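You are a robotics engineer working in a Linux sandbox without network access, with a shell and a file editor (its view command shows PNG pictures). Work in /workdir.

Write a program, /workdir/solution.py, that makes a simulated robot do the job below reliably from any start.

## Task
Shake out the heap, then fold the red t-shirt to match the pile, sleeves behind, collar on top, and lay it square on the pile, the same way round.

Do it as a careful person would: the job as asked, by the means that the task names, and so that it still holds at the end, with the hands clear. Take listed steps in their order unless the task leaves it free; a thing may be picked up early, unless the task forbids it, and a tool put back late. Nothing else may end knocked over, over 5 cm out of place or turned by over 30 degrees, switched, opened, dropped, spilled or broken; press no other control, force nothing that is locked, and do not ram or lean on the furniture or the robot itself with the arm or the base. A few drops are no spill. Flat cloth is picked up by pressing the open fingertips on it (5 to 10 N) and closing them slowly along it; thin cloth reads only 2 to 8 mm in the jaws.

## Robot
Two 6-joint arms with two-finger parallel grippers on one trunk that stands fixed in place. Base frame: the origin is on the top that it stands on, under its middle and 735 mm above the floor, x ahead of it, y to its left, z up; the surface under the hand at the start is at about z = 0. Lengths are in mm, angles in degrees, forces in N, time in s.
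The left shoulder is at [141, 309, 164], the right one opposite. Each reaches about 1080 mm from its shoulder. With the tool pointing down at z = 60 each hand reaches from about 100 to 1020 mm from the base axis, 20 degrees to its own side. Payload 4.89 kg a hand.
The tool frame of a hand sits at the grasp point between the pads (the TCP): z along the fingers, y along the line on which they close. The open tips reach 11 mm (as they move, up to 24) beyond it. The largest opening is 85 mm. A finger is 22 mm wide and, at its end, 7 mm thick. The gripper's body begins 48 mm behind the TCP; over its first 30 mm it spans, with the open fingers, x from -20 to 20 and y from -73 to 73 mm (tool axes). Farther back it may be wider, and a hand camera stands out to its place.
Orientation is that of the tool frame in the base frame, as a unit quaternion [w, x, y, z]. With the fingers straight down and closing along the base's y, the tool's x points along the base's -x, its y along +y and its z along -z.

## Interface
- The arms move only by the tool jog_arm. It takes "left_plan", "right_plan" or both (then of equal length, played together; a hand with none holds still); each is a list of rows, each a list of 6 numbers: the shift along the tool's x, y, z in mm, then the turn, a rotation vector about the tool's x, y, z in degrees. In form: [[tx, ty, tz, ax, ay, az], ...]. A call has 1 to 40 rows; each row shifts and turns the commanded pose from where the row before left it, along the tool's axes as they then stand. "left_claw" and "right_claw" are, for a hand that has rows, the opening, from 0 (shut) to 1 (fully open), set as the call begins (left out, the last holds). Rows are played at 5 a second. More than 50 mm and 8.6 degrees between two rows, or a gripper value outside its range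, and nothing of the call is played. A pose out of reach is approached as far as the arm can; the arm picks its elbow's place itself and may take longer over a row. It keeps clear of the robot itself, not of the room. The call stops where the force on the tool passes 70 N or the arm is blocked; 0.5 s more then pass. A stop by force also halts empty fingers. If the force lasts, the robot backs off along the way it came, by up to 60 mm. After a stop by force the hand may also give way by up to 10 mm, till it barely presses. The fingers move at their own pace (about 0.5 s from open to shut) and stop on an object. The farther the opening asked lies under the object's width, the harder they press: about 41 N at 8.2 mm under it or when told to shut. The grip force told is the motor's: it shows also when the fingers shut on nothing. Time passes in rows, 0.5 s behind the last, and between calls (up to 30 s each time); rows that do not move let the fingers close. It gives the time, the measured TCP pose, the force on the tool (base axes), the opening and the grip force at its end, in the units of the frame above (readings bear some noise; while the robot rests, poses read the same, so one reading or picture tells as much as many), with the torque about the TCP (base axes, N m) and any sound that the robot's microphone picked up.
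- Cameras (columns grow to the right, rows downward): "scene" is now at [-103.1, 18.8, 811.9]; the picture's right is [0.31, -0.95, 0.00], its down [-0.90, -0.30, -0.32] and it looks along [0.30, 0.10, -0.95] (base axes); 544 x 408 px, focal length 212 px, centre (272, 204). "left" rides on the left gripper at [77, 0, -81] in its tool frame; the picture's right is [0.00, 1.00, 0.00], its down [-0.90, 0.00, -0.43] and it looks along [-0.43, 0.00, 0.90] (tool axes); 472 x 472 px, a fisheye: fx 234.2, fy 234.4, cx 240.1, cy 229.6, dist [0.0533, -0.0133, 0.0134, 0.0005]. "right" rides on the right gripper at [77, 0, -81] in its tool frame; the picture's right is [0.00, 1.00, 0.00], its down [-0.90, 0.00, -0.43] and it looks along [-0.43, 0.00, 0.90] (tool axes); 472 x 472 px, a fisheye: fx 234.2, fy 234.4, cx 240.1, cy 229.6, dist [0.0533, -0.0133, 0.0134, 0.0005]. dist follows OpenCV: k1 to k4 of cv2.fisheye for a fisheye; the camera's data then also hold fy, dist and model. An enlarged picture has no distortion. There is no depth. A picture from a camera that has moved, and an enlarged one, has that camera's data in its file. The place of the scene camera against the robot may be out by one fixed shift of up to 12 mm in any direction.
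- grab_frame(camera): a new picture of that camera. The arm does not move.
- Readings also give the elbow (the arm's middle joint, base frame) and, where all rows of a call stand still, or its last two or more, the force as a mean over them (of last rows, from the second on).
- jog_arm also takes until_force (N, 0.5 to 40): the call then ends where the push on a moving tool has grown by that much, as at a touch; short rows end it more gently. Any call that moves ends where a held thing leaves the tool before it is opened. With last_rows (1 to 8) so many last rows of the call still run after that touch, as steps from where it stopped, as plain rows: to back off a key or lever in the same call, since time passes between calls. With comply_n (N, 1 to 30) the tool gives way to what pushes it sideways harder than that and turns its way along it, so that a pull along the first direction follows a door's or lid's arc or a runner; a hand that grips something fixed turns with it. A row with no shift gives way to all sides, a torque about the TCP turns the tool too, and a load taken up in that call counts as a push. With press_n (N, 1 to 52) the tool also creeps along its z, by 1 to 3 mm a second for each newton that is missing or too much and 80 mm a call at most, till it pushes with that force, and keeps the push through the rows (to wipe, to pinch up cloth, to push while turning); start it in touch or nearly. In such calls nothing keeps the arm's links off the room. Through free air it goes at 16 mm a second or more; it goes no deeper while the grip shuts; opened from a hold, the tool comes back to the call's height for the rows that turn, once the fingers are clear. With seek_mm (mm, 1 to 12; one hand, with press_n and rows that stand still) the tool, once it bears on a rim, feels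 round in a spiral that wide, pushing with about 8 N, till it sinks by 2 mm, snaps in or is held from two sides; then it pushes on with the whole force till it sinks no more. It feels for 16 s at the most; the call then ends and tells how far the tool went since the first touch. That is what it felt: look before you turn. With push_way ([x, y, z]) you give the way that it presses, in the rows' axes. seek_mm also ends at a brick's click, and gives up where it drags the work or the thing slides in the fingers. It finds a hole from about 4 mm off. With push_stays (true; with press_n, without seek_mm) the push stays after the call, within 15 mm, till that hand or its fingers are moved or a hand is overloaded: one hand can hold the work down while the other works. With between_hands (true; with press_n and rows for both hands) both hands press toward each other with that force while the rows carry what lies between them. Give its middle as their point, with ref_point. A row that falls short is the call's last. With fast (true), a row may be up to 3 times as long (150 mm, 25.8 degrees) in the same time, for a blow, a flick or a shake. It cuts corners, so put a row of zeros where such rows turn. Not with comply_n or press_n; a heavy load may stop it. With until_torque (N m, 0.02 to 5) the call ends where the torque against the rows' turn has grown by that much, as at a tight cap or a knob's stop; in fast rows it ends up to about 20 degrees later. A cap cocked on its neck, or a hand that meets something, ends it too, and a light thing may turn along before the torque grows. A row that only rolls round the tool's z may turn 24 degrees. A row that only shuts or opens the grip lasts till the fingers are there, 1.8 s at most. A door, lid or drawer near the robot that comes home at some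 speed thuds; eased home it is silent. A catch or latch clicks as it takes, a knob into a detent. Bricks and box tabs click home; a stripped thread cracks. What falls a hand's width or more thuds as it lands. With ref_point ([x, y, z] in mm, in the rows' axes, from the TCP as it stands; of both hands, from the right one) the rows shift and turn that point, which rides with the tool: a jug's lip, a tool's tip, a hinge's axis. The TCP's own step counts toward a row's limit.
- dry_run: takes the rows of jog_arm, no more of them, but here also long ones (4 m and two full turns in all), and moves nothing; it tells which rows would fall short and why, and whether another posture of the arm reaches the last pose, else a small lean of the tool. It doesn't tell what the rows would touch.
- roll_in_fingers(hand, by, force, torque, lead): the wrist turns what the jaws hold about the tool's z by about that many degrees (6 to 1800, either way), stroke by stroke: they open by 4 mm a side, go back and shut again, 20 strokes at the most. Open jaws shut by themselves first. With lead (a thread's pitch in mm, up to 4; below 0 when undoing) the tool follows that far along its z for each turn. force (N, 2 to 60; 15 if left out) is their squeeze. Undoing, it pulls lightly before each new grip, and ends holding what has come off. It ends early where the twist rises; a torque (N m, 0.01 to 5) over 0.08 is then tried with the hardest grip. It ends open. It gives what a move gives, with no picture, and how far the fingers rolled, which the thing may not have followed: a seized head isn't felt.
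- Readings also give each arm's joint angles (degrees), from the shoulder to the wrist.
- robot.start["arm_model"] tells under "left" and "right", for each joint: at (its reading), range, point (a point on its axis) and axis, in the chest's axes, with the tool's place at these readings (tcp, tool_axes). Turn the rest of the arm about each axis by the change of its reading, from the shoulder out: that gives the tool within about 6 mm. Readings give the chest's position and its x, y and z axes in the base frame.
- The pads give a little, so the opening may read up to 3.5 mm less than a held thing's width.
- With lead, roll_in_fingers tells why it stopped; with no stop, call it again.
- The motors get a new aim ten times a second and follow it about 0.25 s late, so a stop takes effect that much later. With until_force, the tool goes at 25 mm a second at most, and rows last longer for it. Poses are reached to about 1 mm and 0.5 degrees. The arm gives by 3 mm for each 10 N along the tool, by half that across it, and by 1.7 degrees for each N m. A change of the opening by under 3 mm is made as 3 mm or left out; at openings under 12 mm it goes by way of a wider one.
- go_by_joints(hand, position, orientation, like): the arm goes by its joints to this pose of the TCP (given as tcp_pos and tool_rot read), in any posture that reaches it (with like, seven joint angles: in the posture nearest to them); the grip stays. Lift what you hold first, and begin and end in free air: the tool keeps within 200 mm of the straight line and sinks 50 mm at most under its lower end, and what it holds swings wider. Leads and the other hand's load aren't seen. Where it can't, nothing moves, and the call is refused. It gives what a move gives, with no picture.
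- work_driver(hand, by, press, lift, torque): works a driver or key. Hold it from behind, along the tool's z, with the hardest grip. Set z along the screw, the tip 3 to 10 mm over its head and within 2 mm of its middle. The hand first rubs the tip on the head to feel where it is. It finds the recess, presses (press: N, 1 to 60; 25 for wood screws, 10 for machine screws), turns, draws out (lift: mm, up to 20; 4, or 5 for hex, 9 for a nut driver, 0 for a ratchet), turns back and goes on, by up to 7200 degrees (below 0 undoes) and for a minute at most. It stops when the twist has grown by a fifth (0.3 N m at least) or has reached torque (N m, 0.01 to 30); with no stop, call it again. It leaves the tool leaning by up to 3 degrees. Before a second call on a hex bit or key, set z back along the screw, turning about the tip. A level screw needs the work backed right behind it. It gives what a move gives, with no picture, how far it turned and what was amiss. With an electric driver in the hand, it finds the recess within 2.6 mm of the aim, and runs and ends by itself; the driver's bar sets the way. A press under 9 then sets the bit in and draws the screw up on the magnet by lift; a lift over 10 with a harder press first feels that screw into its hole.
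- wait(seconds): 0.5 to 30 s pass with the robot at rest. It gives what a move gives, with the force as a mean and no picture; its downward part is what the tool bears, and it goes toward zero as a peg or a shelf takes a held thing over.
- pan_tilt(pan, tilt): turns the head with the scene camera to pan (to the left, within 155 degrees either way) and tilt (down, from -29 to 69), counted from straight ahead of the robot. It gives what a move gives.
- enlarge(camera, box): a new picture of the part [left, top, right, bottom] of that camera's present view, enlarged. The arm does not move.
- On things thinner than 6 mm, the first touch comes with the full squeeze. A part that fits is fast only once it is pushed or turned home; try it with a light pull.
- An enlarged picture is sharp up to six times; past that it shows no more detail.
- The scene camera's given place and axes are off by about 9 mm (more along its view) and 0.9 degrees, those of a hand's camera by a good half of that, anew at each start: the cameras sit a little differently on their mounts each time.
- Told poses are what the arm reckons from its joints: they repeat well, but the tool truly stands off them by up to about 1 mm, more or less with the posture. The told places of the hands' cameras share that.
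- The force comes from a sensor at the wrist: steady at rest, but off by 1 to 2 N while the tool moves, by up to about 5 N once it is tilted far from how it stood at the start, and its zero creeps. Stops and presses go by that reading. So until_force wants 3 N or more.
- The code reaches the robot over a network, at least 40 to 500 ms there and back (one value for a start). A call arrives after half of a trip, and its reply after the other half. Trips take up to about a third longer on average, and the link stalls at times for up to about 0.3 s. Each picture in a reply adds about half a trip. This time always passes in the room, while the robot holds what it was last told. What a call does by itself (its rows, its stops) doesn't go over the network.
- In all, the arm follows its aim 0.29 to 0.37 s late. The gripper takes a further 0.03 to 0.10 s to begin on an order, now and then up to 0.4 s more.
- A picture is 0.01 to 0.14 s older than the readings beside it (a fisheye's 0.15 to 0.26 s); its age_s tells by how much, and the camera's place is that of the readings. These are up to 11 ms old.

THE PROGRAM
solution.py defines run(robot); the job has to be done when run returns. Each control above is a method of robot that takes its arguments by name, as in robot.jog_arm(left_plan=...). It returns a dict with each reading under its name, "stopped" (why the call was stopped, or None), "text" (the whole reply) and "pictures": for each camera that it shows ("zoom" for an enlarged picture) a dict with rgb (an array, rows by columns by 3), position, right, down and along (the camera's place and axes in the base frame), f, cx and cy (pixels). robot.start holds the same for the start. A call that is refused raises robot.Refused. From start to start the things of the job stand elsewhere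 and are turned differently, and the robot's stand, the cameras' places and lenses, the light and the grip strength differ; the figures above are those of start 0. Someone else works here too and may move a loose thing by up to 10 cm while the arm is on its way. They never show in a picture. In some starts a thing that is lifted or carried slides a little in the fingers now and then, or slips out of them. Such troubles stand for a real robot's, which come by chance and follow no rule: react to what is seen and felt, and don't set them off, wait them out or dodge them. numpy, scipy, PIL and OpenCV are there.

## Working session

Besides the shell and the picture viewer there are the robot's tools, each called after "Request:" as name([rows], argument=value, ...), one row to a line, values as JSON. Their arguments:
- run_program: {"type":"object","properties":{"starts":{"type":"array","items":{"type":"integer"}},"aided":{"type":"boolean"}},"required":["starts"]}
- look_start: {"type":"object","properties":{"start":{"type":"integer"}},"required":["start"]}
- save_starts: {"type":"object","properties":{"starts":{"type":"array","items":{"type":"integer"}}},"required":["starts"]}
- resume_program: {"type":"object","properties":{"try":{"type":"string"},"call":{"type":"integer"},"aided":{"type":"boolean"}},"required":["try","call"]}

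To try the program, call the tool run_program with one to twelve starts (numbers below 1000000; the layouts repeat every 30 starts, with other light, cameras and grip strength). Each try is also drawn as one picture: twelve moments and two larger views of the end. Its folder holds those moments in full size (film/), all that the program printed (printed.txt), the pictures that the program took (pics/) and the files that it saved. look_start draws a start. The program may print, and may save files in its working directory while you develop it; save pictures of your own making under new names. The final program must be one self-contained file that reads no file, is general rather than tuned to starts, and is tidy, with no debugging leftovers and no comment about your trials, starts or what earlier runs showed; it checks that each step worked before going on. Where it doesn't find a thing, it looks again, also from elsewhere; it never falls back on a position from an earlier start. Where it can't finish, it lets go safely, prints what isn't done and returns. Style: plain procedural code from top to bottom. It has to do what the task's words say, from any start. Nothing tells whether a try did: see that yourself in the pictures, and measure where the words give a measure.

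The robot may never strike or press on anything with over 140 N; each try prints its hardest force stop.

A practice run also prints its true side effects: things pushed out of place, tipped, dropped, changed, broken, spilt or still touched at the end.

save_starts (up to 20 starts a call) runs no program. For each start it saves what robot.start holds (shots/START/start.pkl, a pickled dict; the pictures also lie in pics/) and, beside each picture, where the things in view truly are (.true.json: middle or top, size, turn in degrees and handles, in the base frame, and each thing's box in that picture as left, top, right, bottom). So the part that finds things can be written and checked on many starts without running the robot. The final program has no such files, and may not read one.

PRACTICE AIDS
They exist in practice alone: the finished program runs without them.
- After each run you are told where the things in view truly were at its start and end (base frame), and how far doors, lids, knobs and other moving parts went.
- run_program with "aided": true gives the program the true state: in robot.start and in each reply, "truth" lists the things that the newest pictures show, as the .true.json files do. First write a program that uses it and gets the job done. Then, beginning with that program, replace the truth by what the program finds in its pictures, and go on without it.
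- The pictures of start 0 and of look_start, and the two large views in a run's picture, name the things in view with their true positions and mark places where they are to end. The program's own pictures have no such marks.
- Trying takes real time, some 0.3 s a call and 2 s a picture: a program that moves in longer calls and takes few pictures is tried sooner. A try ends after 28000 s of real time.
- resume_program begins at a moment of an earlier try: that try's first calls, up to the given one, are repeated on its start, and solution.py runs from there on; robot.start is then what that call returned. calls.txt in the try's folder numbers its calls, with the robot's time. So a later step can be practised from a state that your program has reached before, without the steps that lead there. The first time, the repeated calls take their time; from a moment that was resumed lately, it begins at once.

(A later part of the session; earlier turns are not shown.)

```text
not in reach [[65, 214, 0]] right hand would fall short: row 1, 2, 3, 4, 5 (row 1: the arm would meet the other arm; short by 26
[29s/152]   not in reach [[65, 214, 0]] right hand would fall short: row 1, 2, 3, 4, 5 (row 1: the arm would meet the other arm; short by 26
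[29s/154]   not in reach [[65, 214, 0]] right hand would fall short: row 3, 4, 5, 6, 7, 8 (row 3: the arm would meet the other arm; short by
[29s/156]   not in reach [[65, 214, 0]] right hand would fall short: row 3, 4, 5, 6, 7, 8 (row 3: the arm would meet the other arm; short by
[52s/316]   pinched r:[181, 29, 5] Fz15.5 w2.9 g8.8
[67s/414]   release r:[410, -602, 17] Fz0.3 w2.2 g7.4
[73s/432] view 2 area 651 front False open 0.44 top 40.0
[73s/432] hang_by_two
[87s/501]   pinched l:[463, -143, 5] Fz11.8 w2.9 g12.4 r:[324, -314, 3] Fz12.1 w2.5 g10.7
[96s/582]   span 234 [[402.0, -73.0, 194.0], [400.0, -95.0, 476.0], [343.0, -216.0, 315.0], [410.0, -385.0, 157.0]]
[106s/661]   release l:[564, -89, 7] Fz0.3 w2.5 g25.4 r:[564, -322, 7] Fz0.8 w2.5 g11.6
[110s/714] view 3 area 873 front False open 0.58 top 49.0
[110s/714] hang_by_hem
[119s/783]   pinched l:[578, -99, 5] Fz12.2 w2.9 g25.4 r:[320, -62, 3] Fz14.8 w2.9 g25.5
[124s/906]   span 260 [[440.0, -341.0, 484.0], [439.0, -57.0, 496.0], [451.0, -18.0, 147.0], [415.0, -354.0, 147.0]]
[135s/1047]   release l:[213, -44, 7] Fz0.4 w2.5 g26.2 r:[214, -305, 6] Fz3.8 w2.9 g25.6
[141s/1072] view 4 area 1338 front False open 0.86 top 23.0
[141s/1072] flat [ 195.6 -180.4    0.8]
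[141s/1072] fold_side
[141s/1072]   fold_over [[513, 19, -1], [222, -38, -1]]
[149s/1095]   pinched l:[514, 18, 6] Fz12.8 w4.0 g25.9 r:[223, -37, 3] Fz8.9 w2.5 g25.8
[152s/1121]   release l:[514, -174, 10] Fz4.4 w3.6 g26.0 r:[223, -146, 12] Fz0.7 w2.5 g26.0
[158s/1145] view 5 area 1060 front False open 0.7 top 33.0
[158s/1145] fold_side
[158s/1145]   fold_over [[518, -348, -1], [225, -317, -1]]
[166s/1169]   pinched l:[519, -349, 8] Fz13.4 w3.2 g26.1 r:[227, -316, 5] Fz13.2 w3.2 g25.4
[168s/1194]   release l:[516, -198, 11] Fz3.0 w3.2 g26.3 r:[223, -221, 13] Fz-0.3 w2.9 g25.8
[173s/1218] view 6 area 785 front False open 0.52 top 33.0
[173s/1218] fold_hem
[173s/1218]   fold_over [[194, -106, 0], [195, -239, 0]]
[181s/1245]   release l:[195, -107, 7] Fz7.4 w0.0 g21.2 r:[198, -237, 7] Fz12.9 w3.6 g25.7
[189s/1325]   release l:[195, -106, 6] Fz8.8 w1.1 g25.5 r:[197, -237, 7] Fz13.8 w4.3 g25.8
[193s/1395] put_down
[193s/1395]   release 
not done: the fingers get no hold on the cloth

start 20: the program ran to its end; ended at 291 s after 139 calls; force stops 0; side effects: none; picture: runs/019_start20/film.png
truly, at the start (base frame, mm): red t-shirt middle [123.0, 129.0, 32.0], its own corners (two of the hem, then the upper outer ends) [[44.0, 125.0, 1.0], [116.0, 134.0, 1.0], [172.0, 31.0, 1.0], [68.0, 206.0, 1.0]], the middle of its top edge [207.0, 107.0, 5.0], 21% lying open; folded cream t-shirt middle [374.0, 281.0, 41.0], turned 78.0 degrees; folded blue t-shirt middle [378.0, 292.0, 20.0], turned 76.0 degrees; linen board middle [376.0, 286.0, 5.0], turned 77.0 degrees
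truly, at the end (base frame, mm): red t-shirt middle [396.0, 274.0, 65.0], its own corners (two of the hem, then the upper outer ends) [[314.0, 210.0, 57.0], [359.0, 316.0, 62.0], [332.0, 284.0, 64.0], [360.0, 287.0, 63.0]], the middle of its top edge [270.0, 295.0, 53.0], 33% lying open; folded cream t-shirt middle [372.0, 280.0, 41.0], turned 79.0 degrees; folded blue t-shirt middle [376.0, 292.0, 20.0], turned 76.0 degrees; linen board middle [376.0, 286.0, 5.0], turned 77.0 degrees
.0, 95.0, 184.0], [409.0, -186.0, 20.0], [399.0, -316.0, 468.0]]
[110s/627]   release l:[561, 22, 9] Fz0.9 w2.3 g42.2 r:[560, -303, 8] Fz1.3 w2.3 g42.5
[116s/679] view 3 area 1390 front True open 0.91 top 24.0
[116s/679] hang_by_hem
[127s/739]   pinched l:[305, 77, 3] Fz8.9 w2.3 g42.5 r:[569, 15, 3] Fz8.9 w3.2 g43.4
[136s/894]   span 297 [[442.0, -313.0, 489.0], [449.0, -17.0, 471.0], [484.0, 1.0, 144.0], [427.0, -332.0, 164.0]]
[148s/1040]   release l:[209, 8, 6] Fz0.0 w2.0 g43.3 r:[210, -287, 7] Fz3.3 w3.2 g43.0
[155s/1069] view 4 area 1347 front False open 0.87 top 30.0
[155s/1069] flat [ 197.6 -140.9   -1.4]
[155s/1069] fold_side
[155s/1069]   fold_over [[522, 32, -1], [229, 5, -1]]
[170s/1138]   pinched l:[523, 32, 4] Fz10.1 w4.4 g14.4 r:[231, 5, 4] Fz12.4 w2.9 g42.7
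[173s/1166]   release l:[517, -134, 12] Fz0.3 w3.6 g12.2 r:[226, -112, 12] Fz-0.5 w2.9 g42.6
[180s/1197] view 5 area 1054 front False open 0.69 top 30.0
[180s/1197] fold_side
[180s/1197]   fold_over [[513, -334, -1], [222, -289, -1]]
[190s/1231]   pinched l:[514, -335, 4] Fz6.8 w3.2 g43.3 r:[223, -288, 5] Fz7.5 w2.9 g42.8
[192s/1259]   release l:[517, -158, 14] Fz-0.2 w3.2 g42.6 r:[224, -172, 13] Fz1.8 w2.9 g43.1
[198s/1295] view 6 area 800 front False open 0.53 top 34.0
[198s/1295] fold_hem
[198s/1295]   fold_over [[188, -74, 0], [185, -197, 0]]
[212s/1482]   pinched l:[190, -75, 5] Fz6.7 w2.3 g43.4 r:[187, -195, 4] Fz8.4 w4.0 g15.0
[216s/1577]   release l:[543, -81, 26] Fz1.3 w2.3 g42.3 r:[540, -207, 25] Fz-1.4 w4.0 g14.6
[222s/1632] view 7 area 431 front False open 0.3 top 45.0
[226s/1641]   pile size [221. 188.]
[226s/1641] pile [375.7 281.2 -11.3] [([374.0, 281.0, 41.0], -12.0)]
[232s/1650] view 8 area 431 front False open 0.3 top 45.0
[242s/1775]   pinched l:[388, -70, 8] Fz10.6 w6.8 g26.3 r:[392, -219, 7] Fz16.0 w7.5 g30.3
[244s/1875]   lifted 232 l:[519, -64, 256] Fz-0.7 w6.8 g25.9 r:[523, -211, 256] Fz-0.6 w7.2 g28.4
[244s/1875] lay_on_pile
[253s/2005]   release l:[484, 334, 70] Fz1.2 w6.4 g25.0 r:[456, 189, 70] Fz-0.8 w7.2 g28.2
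[260s/2038] view 9 area 470 front True open 0.32 top 93.0
[260s/2038] off pile [17. 13.  6. 13.]
[271s/2111]   pinched l:[502, 328, 58] Fz8.2 w4.8 g42.6 r:[468, 188, 58] Fz5.1 w6.4 g42.6
[274s/2214]   lifted 253 l:[376, 360, 335] Fz-0.5 w4.8 g42.3 r:[344, 221, 335] Fz-0.7 w6.4 g43.0
[274s/2214] lay_on_pile
[281s/2351]   release l:[493, 331, 68] Fz0.1 w4.8 g43.2 r:[467, 190, 69] Fz-1.2 w6.4 g42.5
[287s/2398] view 10 area 468 front True open 0.33 top 86.0

start 21: the program ran to its end; ended at 239 s after 137 calls; force stops 0; side effects: none; picture: runs/019_start21/film.png
truly, at the start (base frame, mm): red t-shirt middle [123.0, 129.0, 32.0], its own corners (two of the hem, then the upper outer ends) [[44.0, 125.0, 1.0], [116.0, 134.0, 1.0], [172.0, 31.0, 1.0], [68.0, 206.0, 1.0]], the middle of its top edge [207.0, 107.0, 5.0], 21% lying open; folded cream t-shirt middle [408.0, 267.0, 41.0], turned 120.0 degrees; folded blue t-shirt middle [406.0, 278.0, 20.0], turned 117.0 degrees; linen board middle [406.0, 272.0, 5.0], turned 118.0 degrees
truly, at the end (base frame, mm): red t-shirt middle [386.0, 74.0, 31.0], its own corners (two of the hem, then the upper outer ends) [[452.0, 0.0, 2.0], [476.0, 95.0, 2.0], [343.0, 151.0, 12.0], [411.0, 12.0, 1.0]], the middle of its top edge [404.0, 24.0, 4.0], 17% lying open; folded cream t-shirt middle [408.0, 267.0, 41.0], turned 120.0 degrees; folded blue t-shirt middle [406.0, 278.0, 20.0], turned 117.0 degrees; linen board middle [406.0, 272.0, 5.0], turned 118.0 degrees
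157] fold_side
[149s/1157]   fold_over [[504, -310, -1], [212, -283, -1]]
[162s/1229]   pinched l:[504, -310, 5] Fz10.6 w4.3 g12.5 r:[213, -283, 5] Fz53.0 w1.9 g38.6
[164s/1255]   release l:[503, -172, 12] Fz2.3 w4.1 g10.3 r:[210, -185, 14] Fz0.8 w1.9 g38.8
[169s/1281] view 6 area 788 front False open 0.52 top 34.0
[169s/1281] fold_hem
[169s/1281]   fold_over [[190, -86, 0], [191, -214, 0]]
[181s/1449]   pinched l:[192, -87, 6] Fz9.8 w2.7 g38.9 r:[194, -213, 6] Fz13.0 w7.3 g8.3
[184s/1539]   release l:[543, -83, 24] Fz1.2 w2.4 g38.5 r:[542, -213, 24] Fz0.3 w4.1 g38.3
[194s/1714] view 7 area 424 front False open 0.3 top 39.0
[198s/1722]   pile size [221. 186.]
[198s/1722] pile [408.2 269.   29.7] [([408.0, 267.0, 41.0], 30.0)]
[202s/1734] view 8 area 424 front False open 0.3 top 39.0
[210s/1876]   pinched l:[396, -66, 8] Fz11.9 w7.3 g24.1 r:[396, -209, 8] Fz14.4 w7.3 g25.5
[213s/1957]   lifted 231 l:[527, -66, 257] Fz-0.2 w6.8 g23.0 r:[525, -208, 257] Fz-0.2 w6.8 g24.1
[213s/1957] lay_on_pile
[217s/2003]   release l:[310, 220, 293] Fz0.9 w6.8 g21.8 r:[382, 69, 293] Fz-0.8 w6.8 g23.7
[225s/2052] view 9 area 192 front True open 0.17 top 97.0
[225s/2052] off pile [-132. -156.   72.  137.]
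[234s/2088]   release l:[424, 135, 55] Fz-0.3 w0.0 g31.6 r:[456, 55, 58] Fz1.4 w0.0 g28.5
[236s/2137]   not in reach [[425, 134, 54], [454, 57, 55]] left hand would fall short: row 1 (row 1: the arm would meet the other arm; short by 26.0 mm and 0.0
[236s/2139]   not in reach [[425, 134, 54], [454, 57, 57]] left hand would fall short: row 1 (row 1: the arm would meet the other arm; short by 23.0 mm and 0.0
[236s/2140]   not in reach [[425, 134, 54], [454, 57, 59]] left hand would fall short: row 1 (row 1: the arm would meet the other arm; short by 23.0 mm and 0.0
[236s/2141]   not in reach [[425, 134, 54], [454, 57, 61]] left hand would fall short: row 1 (row 1: the arm would meet the other arm; short by 23.0 mm and 0.0
[236s/2142]   not in reach [[425, 134, 60], [454, 57, 56]] left hand would fall short: row 1 (row 1: the arm would meet the other arm; short by 25.0 mm and 0.0
[236s/2143]   not in reach [[425, 134, 60], [454, 57, 58]] left hand would fall short: row 1 (row 1: the arm would meet the other arm; short by 25.0 mm and 0.0
[236s/2143]   not in reach [[425, 134, 60], [454, 57, 61]] left hand would fall short: row 1 (row 1: the arm would meet the other arm; short by 25.0 mm and 0.0
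[236s/2143] put_down
[236s/2143]   release 
not done: the cloth is out of reach there

start 22: the program ran to its end; ended at 324 s after 200 calls; force stops 0; side effects: none; picture: runs/019_start22/film.png
truly, at the start (base frame, mm): red t-shirt middle [123.0, 129.0, 32.0], its own corners (two of the hem, then the upper outer ends) [[44.0, 125.0, 1.0], [116.0, 134.0, 1.0], [172.0, 31.0, 1.0], [68.0, 206.0, 1.0]], the middle of its top edge [207.0, 107.0, 5.0], 21% lying open; folded cream t-shirt middle [360.0, 288.0, 41.0], turned 79.0 degrees; folded blue t-shirt middle [363.0, 300.0, 20.0], turned 77.0 degrees; linen board middle [362.0, 292.0, 5.0], turned 78.0 degrees
truly, at the end (base frame, mm): red t-shirt middle [364.0, -123.0, 8.0], its own corners (two of the hem, then the upper outer ends) [[151.0, -168.0, 14.0], [194.0, -102.0, 8.0], [499.0, -68.0, 6.0], [470.0, -123.0, 6.0]], the middle of its top edge [559.0, -113.0, 2.0], 56% lying open; folded cream t-shirt middle [360.0, 288.0, 41.0], turned 79.0 degrees; folded blue t-shirt middle [363.0, 300.0, 20.0], turned 77.0 degrees
her arm; short by 108.0 mm and
[160s/1219]   release l:[529, -52, 10] Fz1.1 w5.3 g4.2 r:[251, -127, 10] Fz1.9 w2.7 g34.7
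[167s/1243] view 6 area 1211 front False open 0.8 top 44.0
[167s/1244] hang_by_hem
[175s/1277]   pinched l:[531, -52, 4] Fz7.7 w4.4 g34.8 r:[257, -126, 4] Fz3.9 w4.1 g35.0
[181s/1332]   span 297 [[438.0, 1.0, 490.0], [441.0, -318.0, 482.0], [436.0, -329.0, 154.0], [431.0, -2.0, 155.0]]
[192s/1534]   release l:[210, 9, 7] Fz0.8 w4.1 g34.5 r:[210, -290, 7] Fz1.4 w3.6 g34.8
[197s/1587] view 7 area 1368 front True open 0.89 top 21.0
[197s/1588] hang_by_hem
[210s/1778]   pinched l:[199, 0, 3] Fz11.4 w4.4 g34.8 r:[208, -286, 7] Fz13.5 w5.3 g7.9
[216s/1924]   span 299 [[443.0, 0.0, 488.0], [443.0, -313.0, 477.0], [442.0, -333.0, 150.0], [431.0, -8.0, 151.0]]
[218s/1963]   not in reach [[246, -51, 8], [534, -129, 8]] left hand would fall short: row 3, 4 (row 3: the arm would meet the other arm; short by 117.0 mm and
[226s/2062]   release l:[537, -51, 9] Fz-0.1 w4.1 g34.8 r:[246, -125, 10] Fz0.9 w4.8 g5.6
[233s/2085] view 8 area 1293 front True open 0.85 top 26.0
[233s/2086] hang_by_hem
[241s/2108]   pinched l:[251, -127, 4] Fz9.9 w4.1 g34.9 r:[530, -46, 4] Fz11.3 w4.1 g34.9
[248s/2218]   span 303 [[440.0, -332.0, 486.0], [442.0, -13.0, 484.0], [446.0, 9.0, 166.0], [444.0, -319.0, 169.0]]
[258s/2402]   release l:[209, 11, 10] Fz0.4 w3.6 g34.4 r:[210, -293, 7] Fz4.1 w4.1 g34.6
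[265s/2460] view 9 area 1319 front False open 0.86 top 29.0
[265s/2460] flat [ 178.5 -135.4    0.8]
[265s/2460] fold_side
[265s/2460]   fold_over [[496, 44, -1], [205, 10, -1]]
[272s/2509]   pinched l:[497, 43, 5] Fz12.1 w3.2 g34.7 r:[206, 11, 5] Fz30.3 w3.2 g35.1
[274s/2554]   release l:[497, -110, 11] Fz0.7 w3.2 g34.3 r:[206, -104, 12] Fz0.8 w2.7 g35.0
[279s/2584] view 10 area 1111 front False open 0.73 top 27.0
[279s/2584] fold_side
[279s/2584]   fold_over [[501, -325, -1], [208, -270, -1]]
[287s/2625]   pinched l:[501, -326, 5] Fz9.0 w2.4 g34.7 r:[210, -269, 5] Fz19.4 w2.0 g34.7
[290s/2685]   release l:[497, -131, 12] Fz-0.8 w2.4 g35.4 r:[206, -178, 12] Fz1.0 w2.0 g34.6
[294s/2726] view 11 area 840 front False open 0.55 top 34.0
[294s/2726] fold_hem
[294s/2726]   fold_over [[161, -65, 0], [163, -205, 0]]
[306s/2841]   release l:[163, -65, 5] Fz9.9 w0.0 g27.6 r:[166, -203, 6] Fz15.5 w7.7 g4.9
[318s/2989]   release l:[163, -65, 5] Fz13.5 w0.0 g28.3 r:[165, -203, 6] Fz19.1 w6.0 g17.2
[322s/3043] put_down
[322s/3043]   release 
not done: the fingers get no hold on the cloth

start 23: the program ran to its end; ended at 389 s after 237 calls; force stops 0; side effects: none; picture: runs/019_start23/film.png
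truly, at the start (base frame, mm): red t-shirt middle [117.0, 111.0, 32.0], its own corners (two of the hem, then the upper outer ends) [[196.0, 115.0, 1.0], [124.0, 106.0, 1.0], [68.0, 209.0, 1.0], [172.0, 34.0, 1.0]], the middle of its top edge [33.0, 133.0, 5.0], 21% lying open; folded cream t-shirt middle [401.0, 221.0, 41.0], turned 79.0 degrees; folded blue t-shirt middle [404.0, 233.0, 20.0], turned 76.0 degrees; linen board middle [403.0, 226.0, 5.0], turned 78.0 degrees
truly, at the end (base frame, mm): red t-shirt middle [480.0, -202.0, 8.0], its own corners (two of the hem, then the upper outer ends) [[551.0, -426.0, 9.0], [359.0, -270.0, 11.0], [521.0, 8.0, 19.0], [319.0, -306.0, 2.0]], the middle of its top edge [433.0, -69.0, 2.0], 55% lying open; folded cream t-shirt middle [401.0, 221.0, 41.0], turned 79.0 degrees; folded blue t-shirt middle [404.0, 233.0, 20.0], turned 76.0 degrees; linen board middle [403.0, 226.0, 5.0], turned 78.0 degrees
 w4.1 g43.1 r:[212, -290, 7] Fz13.2 w3.6 g44.3
[188s/1347]   span 290 [[443.0, -303.0, 484.0], [439.0, -36.0, 485.0], [414.0, -41.0, 168.0], [431.0, -316.0, 138.0]]
[200s/1554]   release l:[210, -8, 6] Fz1.2 w4.1 g43.0 r:[210, -299, 6] Fz2.1 w3.6 g43.7
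[205s/1618] view 5 area 1133 front False open 0.74 top 30.0
[205s/1618] hang_by_hem
[217s/1696]   pinched l:[206, -16, 3] Fz12.0 w3.6 g44.2 r:[214, -298, 7] Fz11.8 w3.6 g43.6
[224s/1844]   span 296 [[443.0, -305.0, 486.0], [442.0, -35.0, 484.0], [442.0, -51.0, 166.0], [422.0, -316.0, 158.0]]
[235s/2029]   release l:[208, -5, 8] Fz0.4 w3.6 g43.8 r:[210, -302, 6] Fz2.9 w3.6 g44.3
[242s/2060] view 6 area 1138 front False open 0.75 top 31.0
[242s/2061] hang_by_hem
[253s/2084]   pinched l:[199, -19, 3] Fz11.5 w4.1 g44.0 r:[211, -300, 7] Fz11.8 w3.6 g43.7
[260s/2143]   span 296 [[440.0, -305.0, 492.0], [440.0, -37.0, 484.0], [442.0, -44.0, 166.0], [416.0, -298.0, 157.0]]
[272s/2346]   release l:[208, -3, 8] Fz0.4 w4.1 g43.7 r:[210, -301, 6] Fz3.6 w3.6 g43.8
[279s/2408] view 7 area 1148 front False open 0.75 top 25.0
[279s/2408] hang_by_hem
[290s/2458]   pinched l:[201, -14, 3] Fz12.1 w4.1 g44.0 r:[206, -297, 6] Fz10.2 w3.6 g43.6
[298s/2560]   span 298 [[441.0, -307.0, 493.0], [440.0, -38.0, 484.0], [446.0, -43.0, 167.0], [422.0, -311.0, 156.0]]
[309s/2693]   release l:[209, -4, 6] Fz0.9 w4.1 g43.9 r:[209, -301, 6] Fz3.2 w3.6 g44.0
[316s/2749] view 8 area 1153 front False open 0.75 top 24.0
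[316s/2750] hang_by_one
[316s/2751]   not in reach [[203, -303, 4]] right hand would fall short: row 4, 5 (row 4: the arm would meet the robot's body; short by 47.0 mm 
[316s/2753]   not in reach [[203, -303, 5]] right hand would fall short: row 4, 5 (row 4: the arm would meet the robot's body; short by 28.0 mm 
[316s/2754]   not in reach [[203, -303, 4]] right hand would fall short: row 4, 5 (row 4: the arm would meet the robot's body; short by 31.0 mm 
[328s/2790]   pinched r:[205, -302, 9] Fz11.8 w2.9 g43.7
[344s/2982]   release r:[410, -599, 13] Fz1.5 w2.9 g44.1
[350s/3024] view 9 area 603 front False open 0.4 top 40.0
[350s/3024] hang_by_two
[362s/3091]   pinched l:[343, -182, 4] Fz11.5 w3.1 g44.4 r:[415, -611, 2] Fz11.7 w3.1 g43.5
[375s/3244]   span 475 [[391.0, -392.0, 470.0], [363.0, -234.0, 275.0], [392.0, 45.0, 434.0], [408.0, -258.0, 198.0]]
[384s/3341]   release l:[561, 19, 8] Fz3.7 w3.1 g43.9 r:[562, -458, 8] Fz0.7 w3.1 g43.4
[387s/3360] put_down
[387s/3360]   release 
not done: the shirt would not come to lie flat

start 24: the program ran to its end; ended at 318 s after 221 calls; force stops 0; side effects: none; picture: runs/019_start24/film.png
truly, at the start (base frame, mm): red t-shirt middle [117.0, 111.0, 32.0], its own corners (two of the hem, then the upper outer ends) [[196.0, 115.0, 1.0], [124.0, 106.0, 1.0], [68.0, 209.0, 1.0], [172.0, 34.0, 1.0]], the middle of its top edge [33.0, 133.0, 5.0], 21% lying open; folded cream t-shirt middle [405.0, 206.0, 41.0], turned 84.0 degrees; folded blue t-shirt middle [407.0, 220.0, 20.0], turned 81.0 degrees; linen board middle [407.0, 211.0, 5.0], turned 83.0 degrees
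truly, at the end (base frame, mm): red t-shirt middle [384.0, -177.0, 5.0], its own corners (two of the hem, then the upper outer ends) [[621.0, -44.0, 18.0], [566.0, -328.0, 16.0], [237.0, -312.0, 17.0], [299.0, -10.0, 1.0]], the middle of its top edge [188.0, -173.0, 3.0], 89% lying open; folded cream t-shirt middle [405.0, 206.0, 41.0], turned 84.0 degrees; folded blue t-shirt middle [407.0, 220.0, 20.0], turned 81.0 degrees; linen board middle [407.0, 211.0, 5.0], turned 83.0 degrees
9, 3] Fz7.3 w3.2 g26.6 r:[277, -382, 6] Fz10.4 w2.6 g27.3
[197s/1221]   span 455 [[389.0, -419.0, 463.0], [374.0, -231.0, 266.0], [400.0, 39.0, 482.0], [414.0, -288.0, 148.0]]
[207s/1296]   release l:[563, 11, 8] Fz0.5 w3.2 g26.9 r:[563, -444, 9] Fz0.1 w2.6 g26.5
[212s/1328] view 6 area 900 front False open 0.61 top 43.0
[212s/1328] hang_by_two
[212s/1330]   not in reach [[270, -323, -1], [560, -453, -1]] left hand would fall short: row 5 (row 5: the arm would meet the other arm; short by 42.0 mm and 0.0
[212s/1330]   not in reach [[270, -323, -1], [560, -453, 1]] left hand would fall short: row 5 (row 5: the arm would meet the other arm; short by 46.0 mm and 0.0
[212s/1331]   not in reach [[270, -323, 0], [560, -453, 2]] left hand would fall short: row 5 (row 5: the arm would meet the other arm; short by 65.0 mm and 4.0
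[212s/1332]   not in reach [[270, -323, 2], [560, -453, 2]] left hand would fall short: row 5 (row 5: the arm would meet the other arm; short by 73.0 mm and 11.
trying again: the hands did not get to the cloth
[222s/1340] put_down
[222s/1340]   release 
[229s/1363] view 7 area 900 front False open 0.61 top 43.0
[229s/1363] hang_by_two
[229s/1366]   not in reach [[269, -323, -1], [559, -453, -1]] left hand would fall short: row 5, 6 (row 5: the arm would meet the other arm; short by 46.0 mm and 
[229s/1368]   not in reach [[269, -323, -1], [559, -453, 1]] left hand would fall short: row 5 (row 5: the arm would meet the other arm; short by 51.0 mm and 0.0
[229s/1369]   not in reach [[269, -323, -1], [559, -453, 3]] left hand would fall short: row 5 (row 5: the arm would meet the other arm; short by 46.0 mm and 0.0
trying again: stopped in row 18 (left hand): the arm was blocked (arm near the other arm); the commanded pose is now the measured one
[238s/1379] put_down
[238s/1379]   release 
[244s/1404] view 8 area 900 front False open 0.61 top 43.0
[244s/1404] hang_by_one
[254s/1462]   pinched r:[576, 12, 4] Fz11.3 w2.6 g26.8
[270s/1768]   release r:[410, -602, 16] Fz-0.4 w2.6 g26.5
[275s/1822] view 9 area 631 front True open 0.43 top 31.0
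[275s/1822] hang_by_two
[287s/1905]   pinched l:[486, -132, 4] Fz8.2 w2.6 g26.6 r:[307, -285, 3] Fz7.8 w3.2 g27.3
[302s/2082]   span 316 [[399.0, -13.0, 476.0], [400.0, -347.0, 471.0], [351.0, -335.0, 140.0], [434.0, -29.0, 152.0]]
[312s/2171]   release l:[563, -8, 8] Fz1.0 w2.6 g26.7 r:[560, -328, 8] Fz4.6 w3.2 g26.4
[316s/2236] put_down
[316s/2236]   release 
not done: the shirt would not come to lie flat

start 25: the program ran to its end; ended at 349 s after 245 calls; force stops 0; side effects: none; picture: runs/019_start25/film.png
truly, at the start (base frame, mm): red t-shirt middle [117.0, 111.0, 32.0], its own corners (two of the hem, then the upper outer ends) [[196.0, 115.0, 1.0], [124.0, 106.0, 1.0], [68.0, 209.0, 1.0], [172.0, 34.0, 1.0]], the middle of its top edge [33.0, 133.0, 5.0], 21% lying open; folded cream t-shirt middle [441.0, 277.0, 41.0], turned 95.0 degrees; folded blue t-shirt middle [439.0, 283.0, 20.0], turned 92.0 degrees; linen board middle [442.0, 282.0, 5.0], turned 93.0 degrees
truly, at the end (base frame, mm): red t-shirt middle [476.0, -173.0, 6.0], its own corners (two of the hem, then the upper outer ends) [[271.0, -13.0, 10.0], [275.0, -315.0, 2.0], [575.0, -412.0, 1.0], [576.0, 68.0, 1.0]], the middle of its top edge [536.0, -171.0, 3.0], 75% lying open; folded cream t-shirt middle [441.0, 277.0, 41.0], turned 95.0 degrees; folded blue t-shirt middle [439.0, 283.0, 20.0], turned 92.0 degrees; linen board middle [442.0, 282.0, 5.0], turned 93.0 degrees
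en 0.76 top 23.0
[112s/628] hang_by_hem
[119s/677]   pinched l:[562, 73, 4] Fz11.9 w3.1 g41.1 r:[303, 2, 3] Fz8.9 w2.4 g40.6
[126s/813]   span 286 [[436.0, -303.0, 482.0], [440.0, -16.0, 501.0], [441.0, -8.0, 156.0], [395.0, -311.0, 143.0]]
[136s/983]   release l:[209, 5, 7] Fz0.8 w2.9 g41.2 r:[211, -281, 8] Fz5.0 w2.4 g40.9
[143s/1031] view 4 area 1258 front False open 0.81 top 32.0
[143s/1031] hang_by_hem
[152s/1051]   pinched l:[201, 4, 3] Fz11.5 w2.9 g41.4 r:[215, -277, 7] Fz12.0 w2.9 g41.2
[159s/1092]   span 294 [[441.0, -310.0, 484.0], [440.0, -16.0, 498.0], [453.0, -23.0, 152.0], [458.0, -312.0, 133.0]]
[169s/1160]   release l:[209, 7, 8] Fz0.3 w2.9 g40.9 r:[211, -284, 7] Fz3.1 w2.9 g40.2
[174s/1183] view 5 area 1237 front False open 0.8 top 30.0
[174s/1183] hang_by_hem
[184s/1211]   pinched l:[202, -2, 3] Fz10.4 w2.9 g40.6 r:[217, -281, 6] Fz13.6 w3.1 g40.8
[190s/1258]   span 293 [[442.0, -307.0, 480.0], [444.0, -17.0, 499.0], [440.0, -20.0, 152.0], [443.0, -317.0, 143.0]]
[200s/1414]   release l:[209, 8, 8] Fz-0.1 w2.4 g41.2 r:[212, -286, 7] Fz3.1 w3.1 g41.7
[206s/1468] view 6 area 1275 front False open 0.83 top 33.0
[206s/1468] hang_by_hem
[219s/1623]   pinched l:[199, -2, 4] Fz10.3 w2.4 g41.0 r:[212, -288, 8] Fz12.4 w5.3 g6.4
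[225s/1753]   span 296 [[442.0, -302.0, 479.0], [441.0, -14.0, 497.0], [453.0, -19.0, 150.0], [441.0, -310.0, 144.0]]
[235s/1947]   release l:[209, 9, 7] Fz-0.4 w2.4 g40.6 r:[212, -287, 7] Fz5.8 w3.1 g40.7
[242s/1973] view 7 area 1275 front False open 0.84 top 32.0
[242s/1973] hang_by_hem
[255s/2039]   pinched l:[206, 1, 3] Fz9.5 w5.5 g8.1 r:[212, -282, 7] Fz12.2 w5.3 g8.3
[261s/2117]   span 296 [[444.0, -307.0, 481.0], [442.0, -16.0, 484.0], [466.0, -28.0, 155.0], [428.0, -311.0, 148.0]]
[272s/2300]   release l:[210, 10, 7] Fz0.3 w3.1 g40.6 r:[211, -290, 7] Fz4.5 w4.3 g6.2
[279s/2352] view 8 area 1215 front False open 0.79 top 32.0
[279s/2352] hang_by_one
[287s/2388]   pinched r:[201, 5, 3] Fz9.8 w2.9 g40.1
[302s/2597]   release r:[411, -602, 16] Fz-0.3 w2.9 g40.8
[307s/2633] view 9 area 806 front False open 0.54 top 48.0
[307s/2634] hang_by_two
[321s/2733]   pinched l:[279, -151, 3] Fz8.8 w4.8 g7.0 r:[528, -308, 3] Fz10.6 w4.1 g9.9
[337s/2941]   span 504 [[396.0, 3.0, 168.0], [404.0, -297.0, 166.0], [401.0, -392.0, 470.0], [402.0, 115.0, 474.0]]
[345s/3053]   release l:[562, 86, 8] Fz-0.6 w4.8 g6.4 r:[560, -416, 7] Fz1.0 w4.1 g10.1
[347s/3073] put_down
[347s/3073]   release 
not done: the shirt would not come to lie flat

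start 26: the program ran to its end; ended at 358 s after 244 calls; force stops 0; side effects: none; picture: runs/019_start26/film.png
truly, at the start (base frame, mm): red t-shirt middle [117.0, 111.0, 32.0], its own corners (two of the hem, then the upper outer ends) [[196.0, 115.0, 1.0], [124.0, 106.0, 1.0], [68.0, 209.0, 1.0], [172.0, 34.0, 1.0]], the middle of its top edge [33.0, 133.0, 5.0], 21% lying open; folded cream t-shirt middle [389.0, 238.0, 41.0], turned 94.0 degrees; folded blue t-shirt middle [387.0, 244.0, 20.0], turned 91.0 degrees; linen board middle [390.0, 243.0, 5.0], turned 93.0 degrees
truly, at the end (base frame, mm): red t-shirt middle [492.0, -161.0, 6.0], its own corners (two of the hem, then the upper outer ends) [[560.0, -416.0, 10.0], [321.0, -291.0, 5.0], [366.0, 23.0, 9.0], [414.0, -188.0, 1.0]], the middle of its top edge [561.0, 20.0, 2.0], 66% lying open; folded cream t-shirt middle [389.0, 238.0, 41.0], turned 94.0 degrees; folded blue t-shirt middle [387.0, 244.0, 20.0], turned 91.0 degrees; linen board middle [390.0, 243.0, 5.0], turned 93.0 degrees
 3] Fz10.5 w3.6 g22.6 r:[209, -282, 6] Fz13.0 w3.2 g23.1
[170s/1244]   span 289 [[443.0, -302.0, 488.0], [440.0, -20.0, 484.0], [444.0, -30.0, 154.0], [430.0, -301.0, 134.0]]
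[180s/1320]   release l:[209, 6, 8] Fz0.0 w3.6 g22.5 r:[210, -285, 7] Fz0.8 w2.8 g23.2
[185s/1346] view 5 area 1252 front False open 0.81 top 29.0
[185s/1346] hang_by_hem
[199s/1476]   pinched l:[206, 3, 3] Fz10.4 w4.0 g23.1 r:[210, -284, 7] Fz11.8 w7.6 g4.2
[207s/1627]   span 312 [[442.0, -314.0, 484.0], [440.0, -11.0, 486.0], [455.0, -16.0, 157.0], [434.0, -303.0, 137.0]]
[217s/1827]   release l:[209, 16, 7] Fz0.7 w3.6 g22.4 r:[212, -296, 6] Fz4.6 w3.6 g22.1
[223s/1900] view 6 area 1244 front False open 0.81 top 31.0
[223s/1901] hang_by_hem
[237s/2030]   pinched l:[201, -1, 3] Fz6.3 w4.0 g22.7 r:[214, -294, 6] Fz6.6 w5.6 g3.4
[244s/2078]   span 307 [[442.0, -311.0, 488.0], [440.0, -16.0, 485.0], [458.0, -20.0, 157.0], [434.0, -311.0, 144.0]]
[254s/2170]   release l:[210, 11, 7] Fz0.0 w3.6 g23.2 r:[212, -292, 6] Fz3.1 w5.2 g2.4
[260s/2244] view 7 area 1249 front False open 0.8 top 31.0
[260s/2244] hang_by_hem
[270s/2315]   pinched l:[201, 5, 3] Fz11.6 w4.0 g22.8 r:[204, -286, 7] Fz8.7 w4.0 g23.0
[277s/2416]   span 303 [[440.0, -309.0, 486.0], [441.0, -18.0, 484.0], [457.0, -22.0, 156.0], [431.0, -307.0, 145.0]]
[287s/2549]   release l:[209, 10, 8] Fz0.5 w4.0 g22.8 r:[211, -290, 7] Fz1.1 w4.0 g23.1
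[293s/2579] view 8 area 1249 front False open 0.8 top 32.0
[293s/2580] hang_by_one
[293s/2582]   not in reach [[204, -294, 4]] right hand would fall short: row 4, 5 (row 4: the arm would meet the robot's body; short by 38.0 mm 
[293s/2583]   not in reach [[204, -294, 5]] right hand would fall short: row 4, 5 (row 4: the arm would meet the robot's body; short by 15.0 mm 
[293s/2584]   not in reach [[204, -294, 4]] right hand would fall short: row 4, 5 (row 4: the arm would meet the robot's body; short by 15.0 mm 
[302s/2617]   pinched r:[206, -295, 10] Fz12.0 w2.8 g22.7
[318s/2806]   release r:[409, -599, 14] Fz-0.1 w2.8 g22.9
[323s/2842] view 9 area 634 front False open 0.43 top 31.0
[323s/2842] hang_by_two
[333s/2901]   pinched l:[464, -175, 3] Fz6.6 w2.8 g15.0 r:[415, -608, 4] Fz18.7 w2.4 g22.5
[345s/3064]   span 487 [[397.0, -375.0, 455.0], [394.0, -242.0, 217.0], [377.0, 69.0, 271.0], [418.0, -136.0, 293.0]]
[354s/3165]   release l:[562, 53, 9] Fz0.0 w2.8 g14.6 r:[563, -432, 10] Fz-0.4 w2.4 g22.8
[356s/3180] put_down
[356s/3180]   release 
not done: the shirt would not come to lie flat

start 27: the program ran to its end; ended at 284 s after 223 calls; force stops 0; side effects: none; picture: runs/019_start27/film.png
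truly, at the start (base frame, mm): red t-shirt middle [117.0, 111.0, 32.0], its own corners (two of the hem, then the upper outer ends) [[196.0, 115.0, 1.0], [124.0, 106.0, 1.0], [68.0, 209.0, 1.0], [172.0, 34.0, 1.0]], the middle of its top edge [33.0, 133.0, 5.0], 21% lying open; folded cream t-shirt middle [398.0, 321.0, 41.0], turned 91.0 degrees; folded blue t-shirt middle [399.0, 330.0, 20.0], turned 88.0 degrees; linen board middle [399.0, 326.0, 5.0], turned 89.0 degrees
truly, at the end (base frame, mm): red t-shirt middle [417.0, 326.0, 64.0], its own corners (two of the hem, then the upper outer ends) [[348.0, 264.0, 56.0], [340.0, 357.0, 53.0], [342.0, 366.0, 75.0], [351.0, 267.0, 63.0]], the middle of its top edge [298.0, 327.0, 53.0], 30% lying open; folded cream t-shirt middle [398.0, 321.0, 41.0], turned 91.0 degrees; folded blue t-shirt middle [399.0, 330.0, 20.0], turned 88.0 degrees; linen board middle [399.0, 326.0, 5.0], turned 89.0 degrees
.0], [493.0, -49.0, 161.0], [417.0, -327.0, 136.0]]
[132s/1042]   release l:[277, -60, 9] Fz1.6 w3.6 g11.5 r:[506, -119, 10] Fz0.2 w2.8 g43.2
[139s/1064] view 4 area 1083 front True open 0.7 top 47.0
[139s/1064] hang_by_hem
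[149s/1094]   pinched l:[283, -60, 5] Fz12.5 w3.6 g42.5 r:[510, -114, 5] Fz13.7 w4.0 g43.2
[156s/1148]   span 247 [[441.0, -272.0, 483.0], [444.0, -35.0, 488.0], [491.0, -70.0, 154.0], [411.0, -316.0, 133.0]]
[166s/1226]   release l:[208, -16, 8] Fz0.9 w3.6 g43.3 r:[208, -263, 7] Fz3.2 w4.0 g42.9
[172s/1256] view 5 area 1319 front False open 0.85 top 31.0
[172s/1256] flat [ 187.7 -148.    -2.2]
[172s/1256] fold_side
[172s/1256]   fold_over [[514, 7, -1], [221, -10, -1]]
[180s/1291]   pinched l:[515, 7, 4] Fz10.6 w3.2 g42.7 r:[222, -9, 3] Fz17.2 w2.4 g42.6
[183s/1373]   release l:[507, -131, 11] Fz1.1 w3.2 g42.7 r:[217, -112, 13] Fz1.3 w2.4 g42.9
[188s/1421] view 6 area 1050 front False open 0.69 top 33.0
[188s/1421] fold_side
[188s/1421]   fold_over [[501, -329, -1], [211, -276, -1]]
[196s/1484]   pinched l:[502, -329, 5] Fz9.5 w2.4 g42.8 r:[213, -276, 6] Fz12.6 w2.4 g42.6
[199s/1582]   release l:[506, -187, 12] Fz1.5 w2.0 g43.0 r:[212, -199, 12] Fz-1.1 w2.4 g42.9
[205s/1642] view 7 area 785 front False open 0.52 top 41.0
[205s/1642] fold_hem
[205s/1642]   fold_over [[199, -84, 0], [194, -215, 0]]
[213s/1719]   pinched l:[200, -85, 5] Fz8.8 w3.6 g42.7 r:[196, -215, 6] Fz12.2 w4.0 g43.0
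[216s/1813]   release l:[550, -99, 25] Fz0.2 w3.6 g43.0 r:[544, -229, 24] Fz0.1 w3.6 g43.1
[221s/1870] view 8 area 404 front False open 0.28 top 41.0
[225s/1879]   pile size [220. 187.]
[225s/1879] pile [398.6 321.    0.6] [([398.0, 321.0, 41.0], 1.0)]
[230s/1891] view 9 area 404 front False open 0.28 top 41.0
[241s/2038]   pinched l:[403, -87, 8] Fz14.1 w8.8 g20.8 r:[394, -225, 8] Fz15.7 w8.0 g16.5
[244s/2070]   lifted 230 l:[533, -94, 255] Fz-0.1 w8.0 g16.5 r:[524, -232, 255] Fz-0.5 w7.6 g15.5
[244s/2070] lay_on_pile
[252s/2286]   release l:[494, 390, 70] Fz0.9 w7.6 g15.9 r:[496, 254, 70] Fz0.8 w7.6 g14.9
[257s/2338] view 10 area 430 front True open 0.29 top 93.0
[257s/2338] off pile [12. 18. -1. -3.]
[269s/2503]   pinched l:[508, 393, 60] Fz10.7 w6.4 g42.9 r:[507, 256, 61] Fz9.1 w8.4 g10.9
[272s/2554]   lifted 240 l:[378, 393, 322] Fz-0.5 w6.0 g43.1 r:[375, 259, 320] Fz-0.2 w8.0 g9.6
[272s/2554] lay_on_pile
[278s/2664]   release l:[497, 389, 69] Fz1.0 w6.0 g43.0 r:[499, 256, 69] Fz1.7 w8.0 g9.2
[283s/2704] view 11 area 432 front True open 0.3 top 86.0
```

View /workdir/runs/019_start18/film.png

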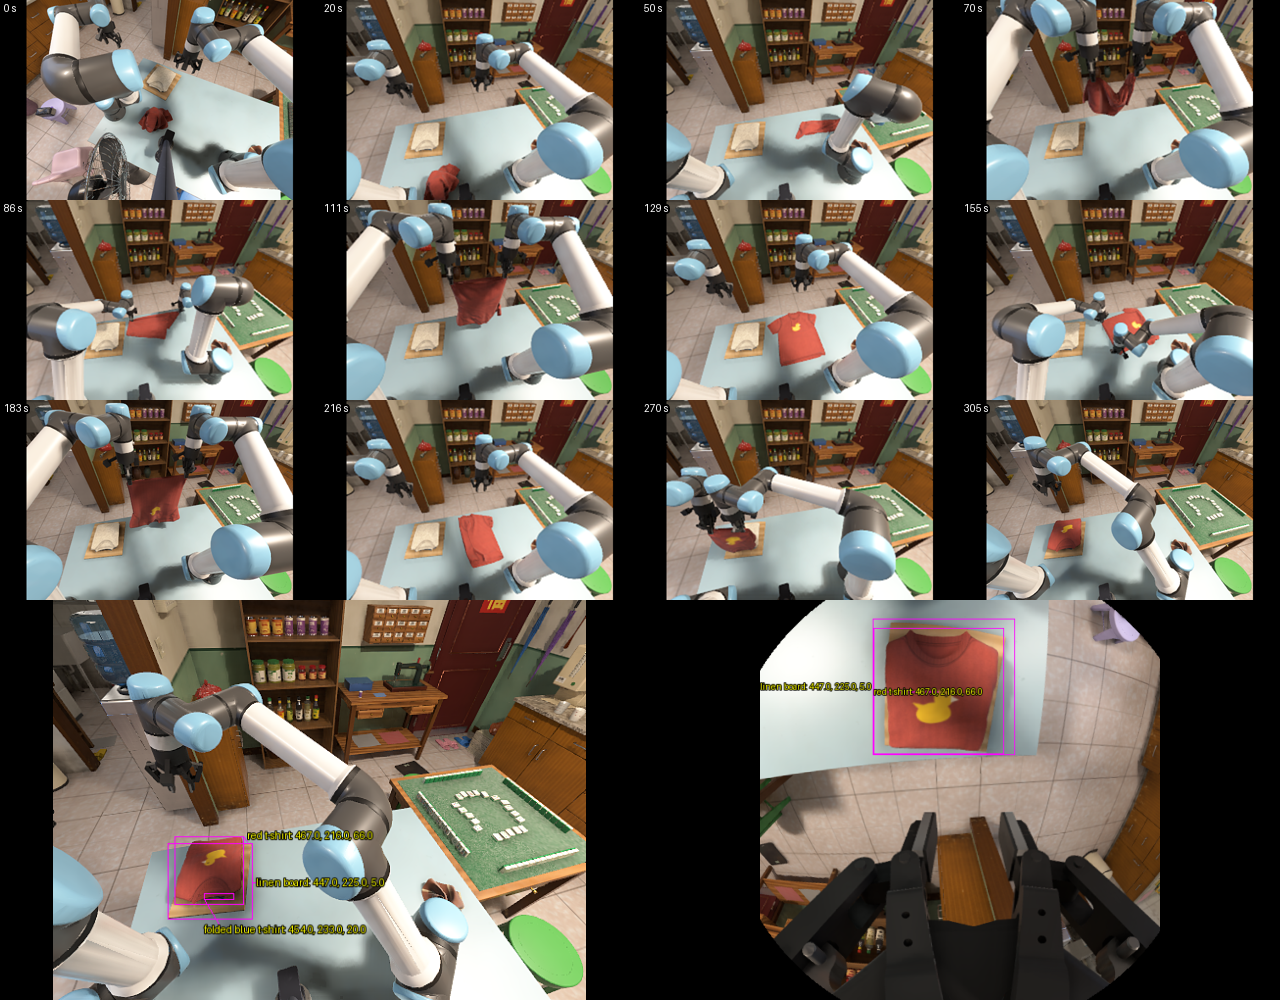

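```bash
cd /workdir; cat dev/show.py; for k in 16 17 18 19 20 21 22 23 24 25 26 27; do echo "== $k $(grep -E 'LOW|camerr|edge' runs/019_start$k/printed.txt | sed 's/\[[0-9]*s\/[0-9]*\]//' | tr '\n' ' ')"; grep -E 'view|hang_by|flat|trying' runs/019_start$k/printed.txt | sed -E 's/\[[0-9]*s\/[0-9]*\] //; s/view ([0-9]*) area [0-9]* front (.)[a-z]* open ([0-9.]*) top .*/\1\2:\3/; s/hang_by_//; s/trying again: (.{30}).*/!\1/' | tr '\n' ' '; echo; done
```

```text
"""python3 dev/show.py view*.pkl [-c cols] [-s scale] -> /tmp/t.png ; plan views, x up, y left"""
import sys,pickle,os,argparse
sys.path.insert(0,'/workdir'); sys.path.insert(0,'/workdir/dev')
import numpy as np,cv2
import solution as S
def load(f):
    d=pickle.load(open(f,'rb')); S.room['edge']=d['edge']; S.room['pile']=d['pile']
    v=getattr(S,'_view_of',S.view_of)(d['cams'],d['z']); t=[t for t in (d['truth'] or []) if 'red' in t['name']]
    v['truth']=t[0] if t else None; v['all']=d['truth']; v['pile']=d['pile']; v['time']=d.get('time'); v['cams']=d['cams']; return v
def px(p): return (int(round(p[1]-S.ORIGIN[1])),int(round(p[0]-S.ORIGIN[0])))
def crop(v,im,half=290):
    c=(v['outline'].min(0)+v['outline'].max(0))/2-S.ORIGIN
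    big=cv2.copyMakeBorder(im,half,half,half,half,cv2.BORDER_CONSTANT); i,j=int(c[0]),int(c[1])
    return np.ascontiguousarray(big[i:i+2*half,j:j+2*half][::-1,::-1])
def tile(v,name='',half=290,draw=None,truth=True):
    im=np.ascontiguousarray(np.uint8(np.clip(v['plan'],0,255))[...,::-1])
    if truth and v['truth']:
        for k,c in enumerate(v['truth']['own_corners']): cv2.circle(im,px(c),5,(0,255,0) if k<2 else (255,100,0),2)
        cv2.circle(im,px(v['truth']['neck']),5,(255,255,255),2)
    if draw: draw(im)
    im=crop(v,im,half); c=(v['outline'].min(0)+v['outline'].max(0))/2
    s=f"{name} a{v['mask'].sum()//100} c{int(c[0])},{int(c[1])}"
    cv2.putText(im,s,(3,20),0,0.7,(0,0,0),4); cv2.putText(im,s,(3,20),0,0.7,(0,255,255),2); return im
def save(ims,cols,scale,out='/tmp/t.png'):
    ims=[cv2.resize(i,None,fx=scale,fy=scale,interpolation=cv2.INTER_AREA if scale<1 else cv2.INTER_CUBIC) for i in ims]; cols=min(cols,len(ims))
    while len(ims)%cols: ims.append(np.zeros_like(ims[0]))
    cv2.imwrite(out,np.vstack([np.hstack(ims[i:i+cols]) for i in range(0,len(ims),cols)]))
def nm(f): return os.path.basename(os.path.dirname(os.path.abspath(f))).replace('_start','s')+'/'+os.path.basename(f)[4:-4]
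if __name__=='__main__':
    p=argparse.ArgumentParser(); p.add_argument('files',nargs='+'); p.add_argument('-c',type=int,default=4); p.add_argument('-s',type=float,default=0.6); p.add_argument('-r',type=int,default=290); p.add_argument('-o',default='/tmp/t.png'); p.add_argument('-n',action='store_true')
    a=p.parse_args(); save([tile(load(f),nm(f),a.r,truth=not a.n) for f in a.files],a.c,a.s,a.o)
== 16  LOW 260  edge 614.0  camerr [3.7 7.5 7.5]  edge 622.0 
1F:0.21 one 2F:0.43 two 3F:0.76 hem 4T:0.95 hem 5T:0.84 hem 6F:0.97 flat [ 167.  -140.4    1.7] 7F:0.72 8F:0.52 9F:0.28 10F:0.28 11F:0.23 
== 17  LOW 260  edge 616.0  camerr [2.4 0.8 6.6]  edge 622.0 
1F:0.21 one 2F:0.45 two 3F:0.74 hem 4F:0.82 hem !stopped in row 8 (right hand): 5F:0.45 two !stopped in row 15 (right hand) 6F:0.28 one !stopped in row 14 (right hand) 7T:0.34 one !stopped in row 15 (right hand) 8T:0.26 one !stopped in row 13 (right hand) 9T:0.3 one !stopped in row 15 (right hand) not done: the shirt would not come to lie flat 
== 18  LOW 90  edge 615.0  camerr [4.2 1.9 4. ]  edge 622.0 
1F:0.21 one 2F:0.33 two 3F:0.54 hem 4T:0.91 hem 5T:0.87 hem 6F:0.9 flat [ 183.4 -142.2    4. ] 7F:0.74 8F:0.54 9F:0.3 10F:0.3 11T:0.33 12T:0.32 
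== 19  LOW 90  edge 623.0  camerr [-1.8  2.7  6.5]  edge 625.0 
1F:0.21 one 2F:0.44 two 3F:0.58 hem 4F:0.86 flat [ 195.6 -180.4    0.8] 5F:0.7 6F:0.52 
== 20  LOW 90  edge 620.0  camerr [ 1.5 -3.7 -1.9]  edge 621.0 
1F:0.21 one 2F:0.53 two 3T:0.91 hem 4F:0.87 flat [ 197.6 -140.9   -1.4] 5F:0.69 6F:0.53 7F:0.3 8F:0.3 9T:0.32 10T:0.33 
== 21  LOW 260  edge 623.0  camerr [-2.6  0.9  6.4]  edge 624.0 
1F:0.21 one 2F:0.43 two 3T:0.89 hem 4F:0.9 flat [ 182.7 -145.9    0.4] 5F:0.69 6F:0.52 7F:0.3 8F:0.3 9T:0.17 
== 22  LOW 90  edge 618.0  camerr [3.9 3.3 1.2]  edge 622.0 
1F:0.21 one 2F:0.62 two !stopped in row 17 (left hand): 3F:0.62 two 4F:0.74 hem 5T:0.92 hem 6F:0.8 hem 7T:0.89 hem 8T:0.85 hem 9F:0.86 flat [ 178.5 -135.4    0.8] 10F:0.73 11F:0.55 
== 23  LOW 260  edge 616.0  camerr [-0.4 -5.5 13. ]  edge 621.0 
1F:0.21 one 2F:0.45 two 3F:0.53 hem 4F:0.81 hem 5F:0.74 hem 6F:0.75 hem 7F:0.75 hem 8F:0.75 one 9F:0.4 two not done: the shirt would not come to lie flat 
== 24  LOW 260  edge 620.0  camerr [1.4 1.3 3. ]  edge 623.0 
1F:0.21 one 2T:0.49 hem !the cloth is out of reach ther 3T:0.49 hem !stopped in row 18 (left hand): 4T:0.49 one 5F:0.46 two 6F:0.61 two !the hands did not get to the c 7F:0.61 two !stopped in row 18 (left hand): 8F:0.61 one 9T:0.43 two not done: the shirt would not come to lie flat 
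== 25  LOW 260  edge 616.0  camerr [1.6 2.9 8.3]  edge 622.0 
1F:0.21 one 2F:0.49 two 3F:0.76 hem 4F:0.81 hem 5F:0.8 hem 6F:0.83 hem 7F:0.84 hem 8F:0.79 one 9F:0.54 two not done: the shirt would not come to lie flat 
== 26  LOW 260  edge 619.0  camerr [-1.3 -2.5  9.7]  edge 622.0 
1F:0.21 one 2F:0.45 two 3F:0.71 hem 4F:0.83 hem 5F:0.81 hem 6F:0.81 hem 7F:0.8 hem 8F:0.8 one 9F:0.43 two not done: the shirt would not come to lie flat 
== 27  LOW 90  edge 613.0  camerr [2.9 2.6 9.2]  edge 620.0 
1F:0.21 one 2F:0.47 two 3T:0.53 hem 4T:0.7 hem 5F:0.85 flat [ 187.7 -148.    -2.2] 6F:0.69 7F:0.52 8F:0.28 9F:0.28 10T:0.29 11T:0.3 
```

```bash
cd /workdir/runs && python3 ../dev/show.py 019_start16/view0{6,7,8,9}.pkl 019_start18/view0{6,7,8,9}.pkl 019_start20/view0{4,5,6,7}.pkl 019_start27/view0{5,6,7,8}.pkl -c 4 -s 0.62 -n -o /tmp/t.png; python3 ../dev/show.py 019_start18/view1{1,2}.pkl 019_start20/view{09,10}.pkl 019_start27/view1{0,1}.pkl -c 3 -s 1.3 -r 180 -o /tmp/u.png
```

```text
(no output)
```

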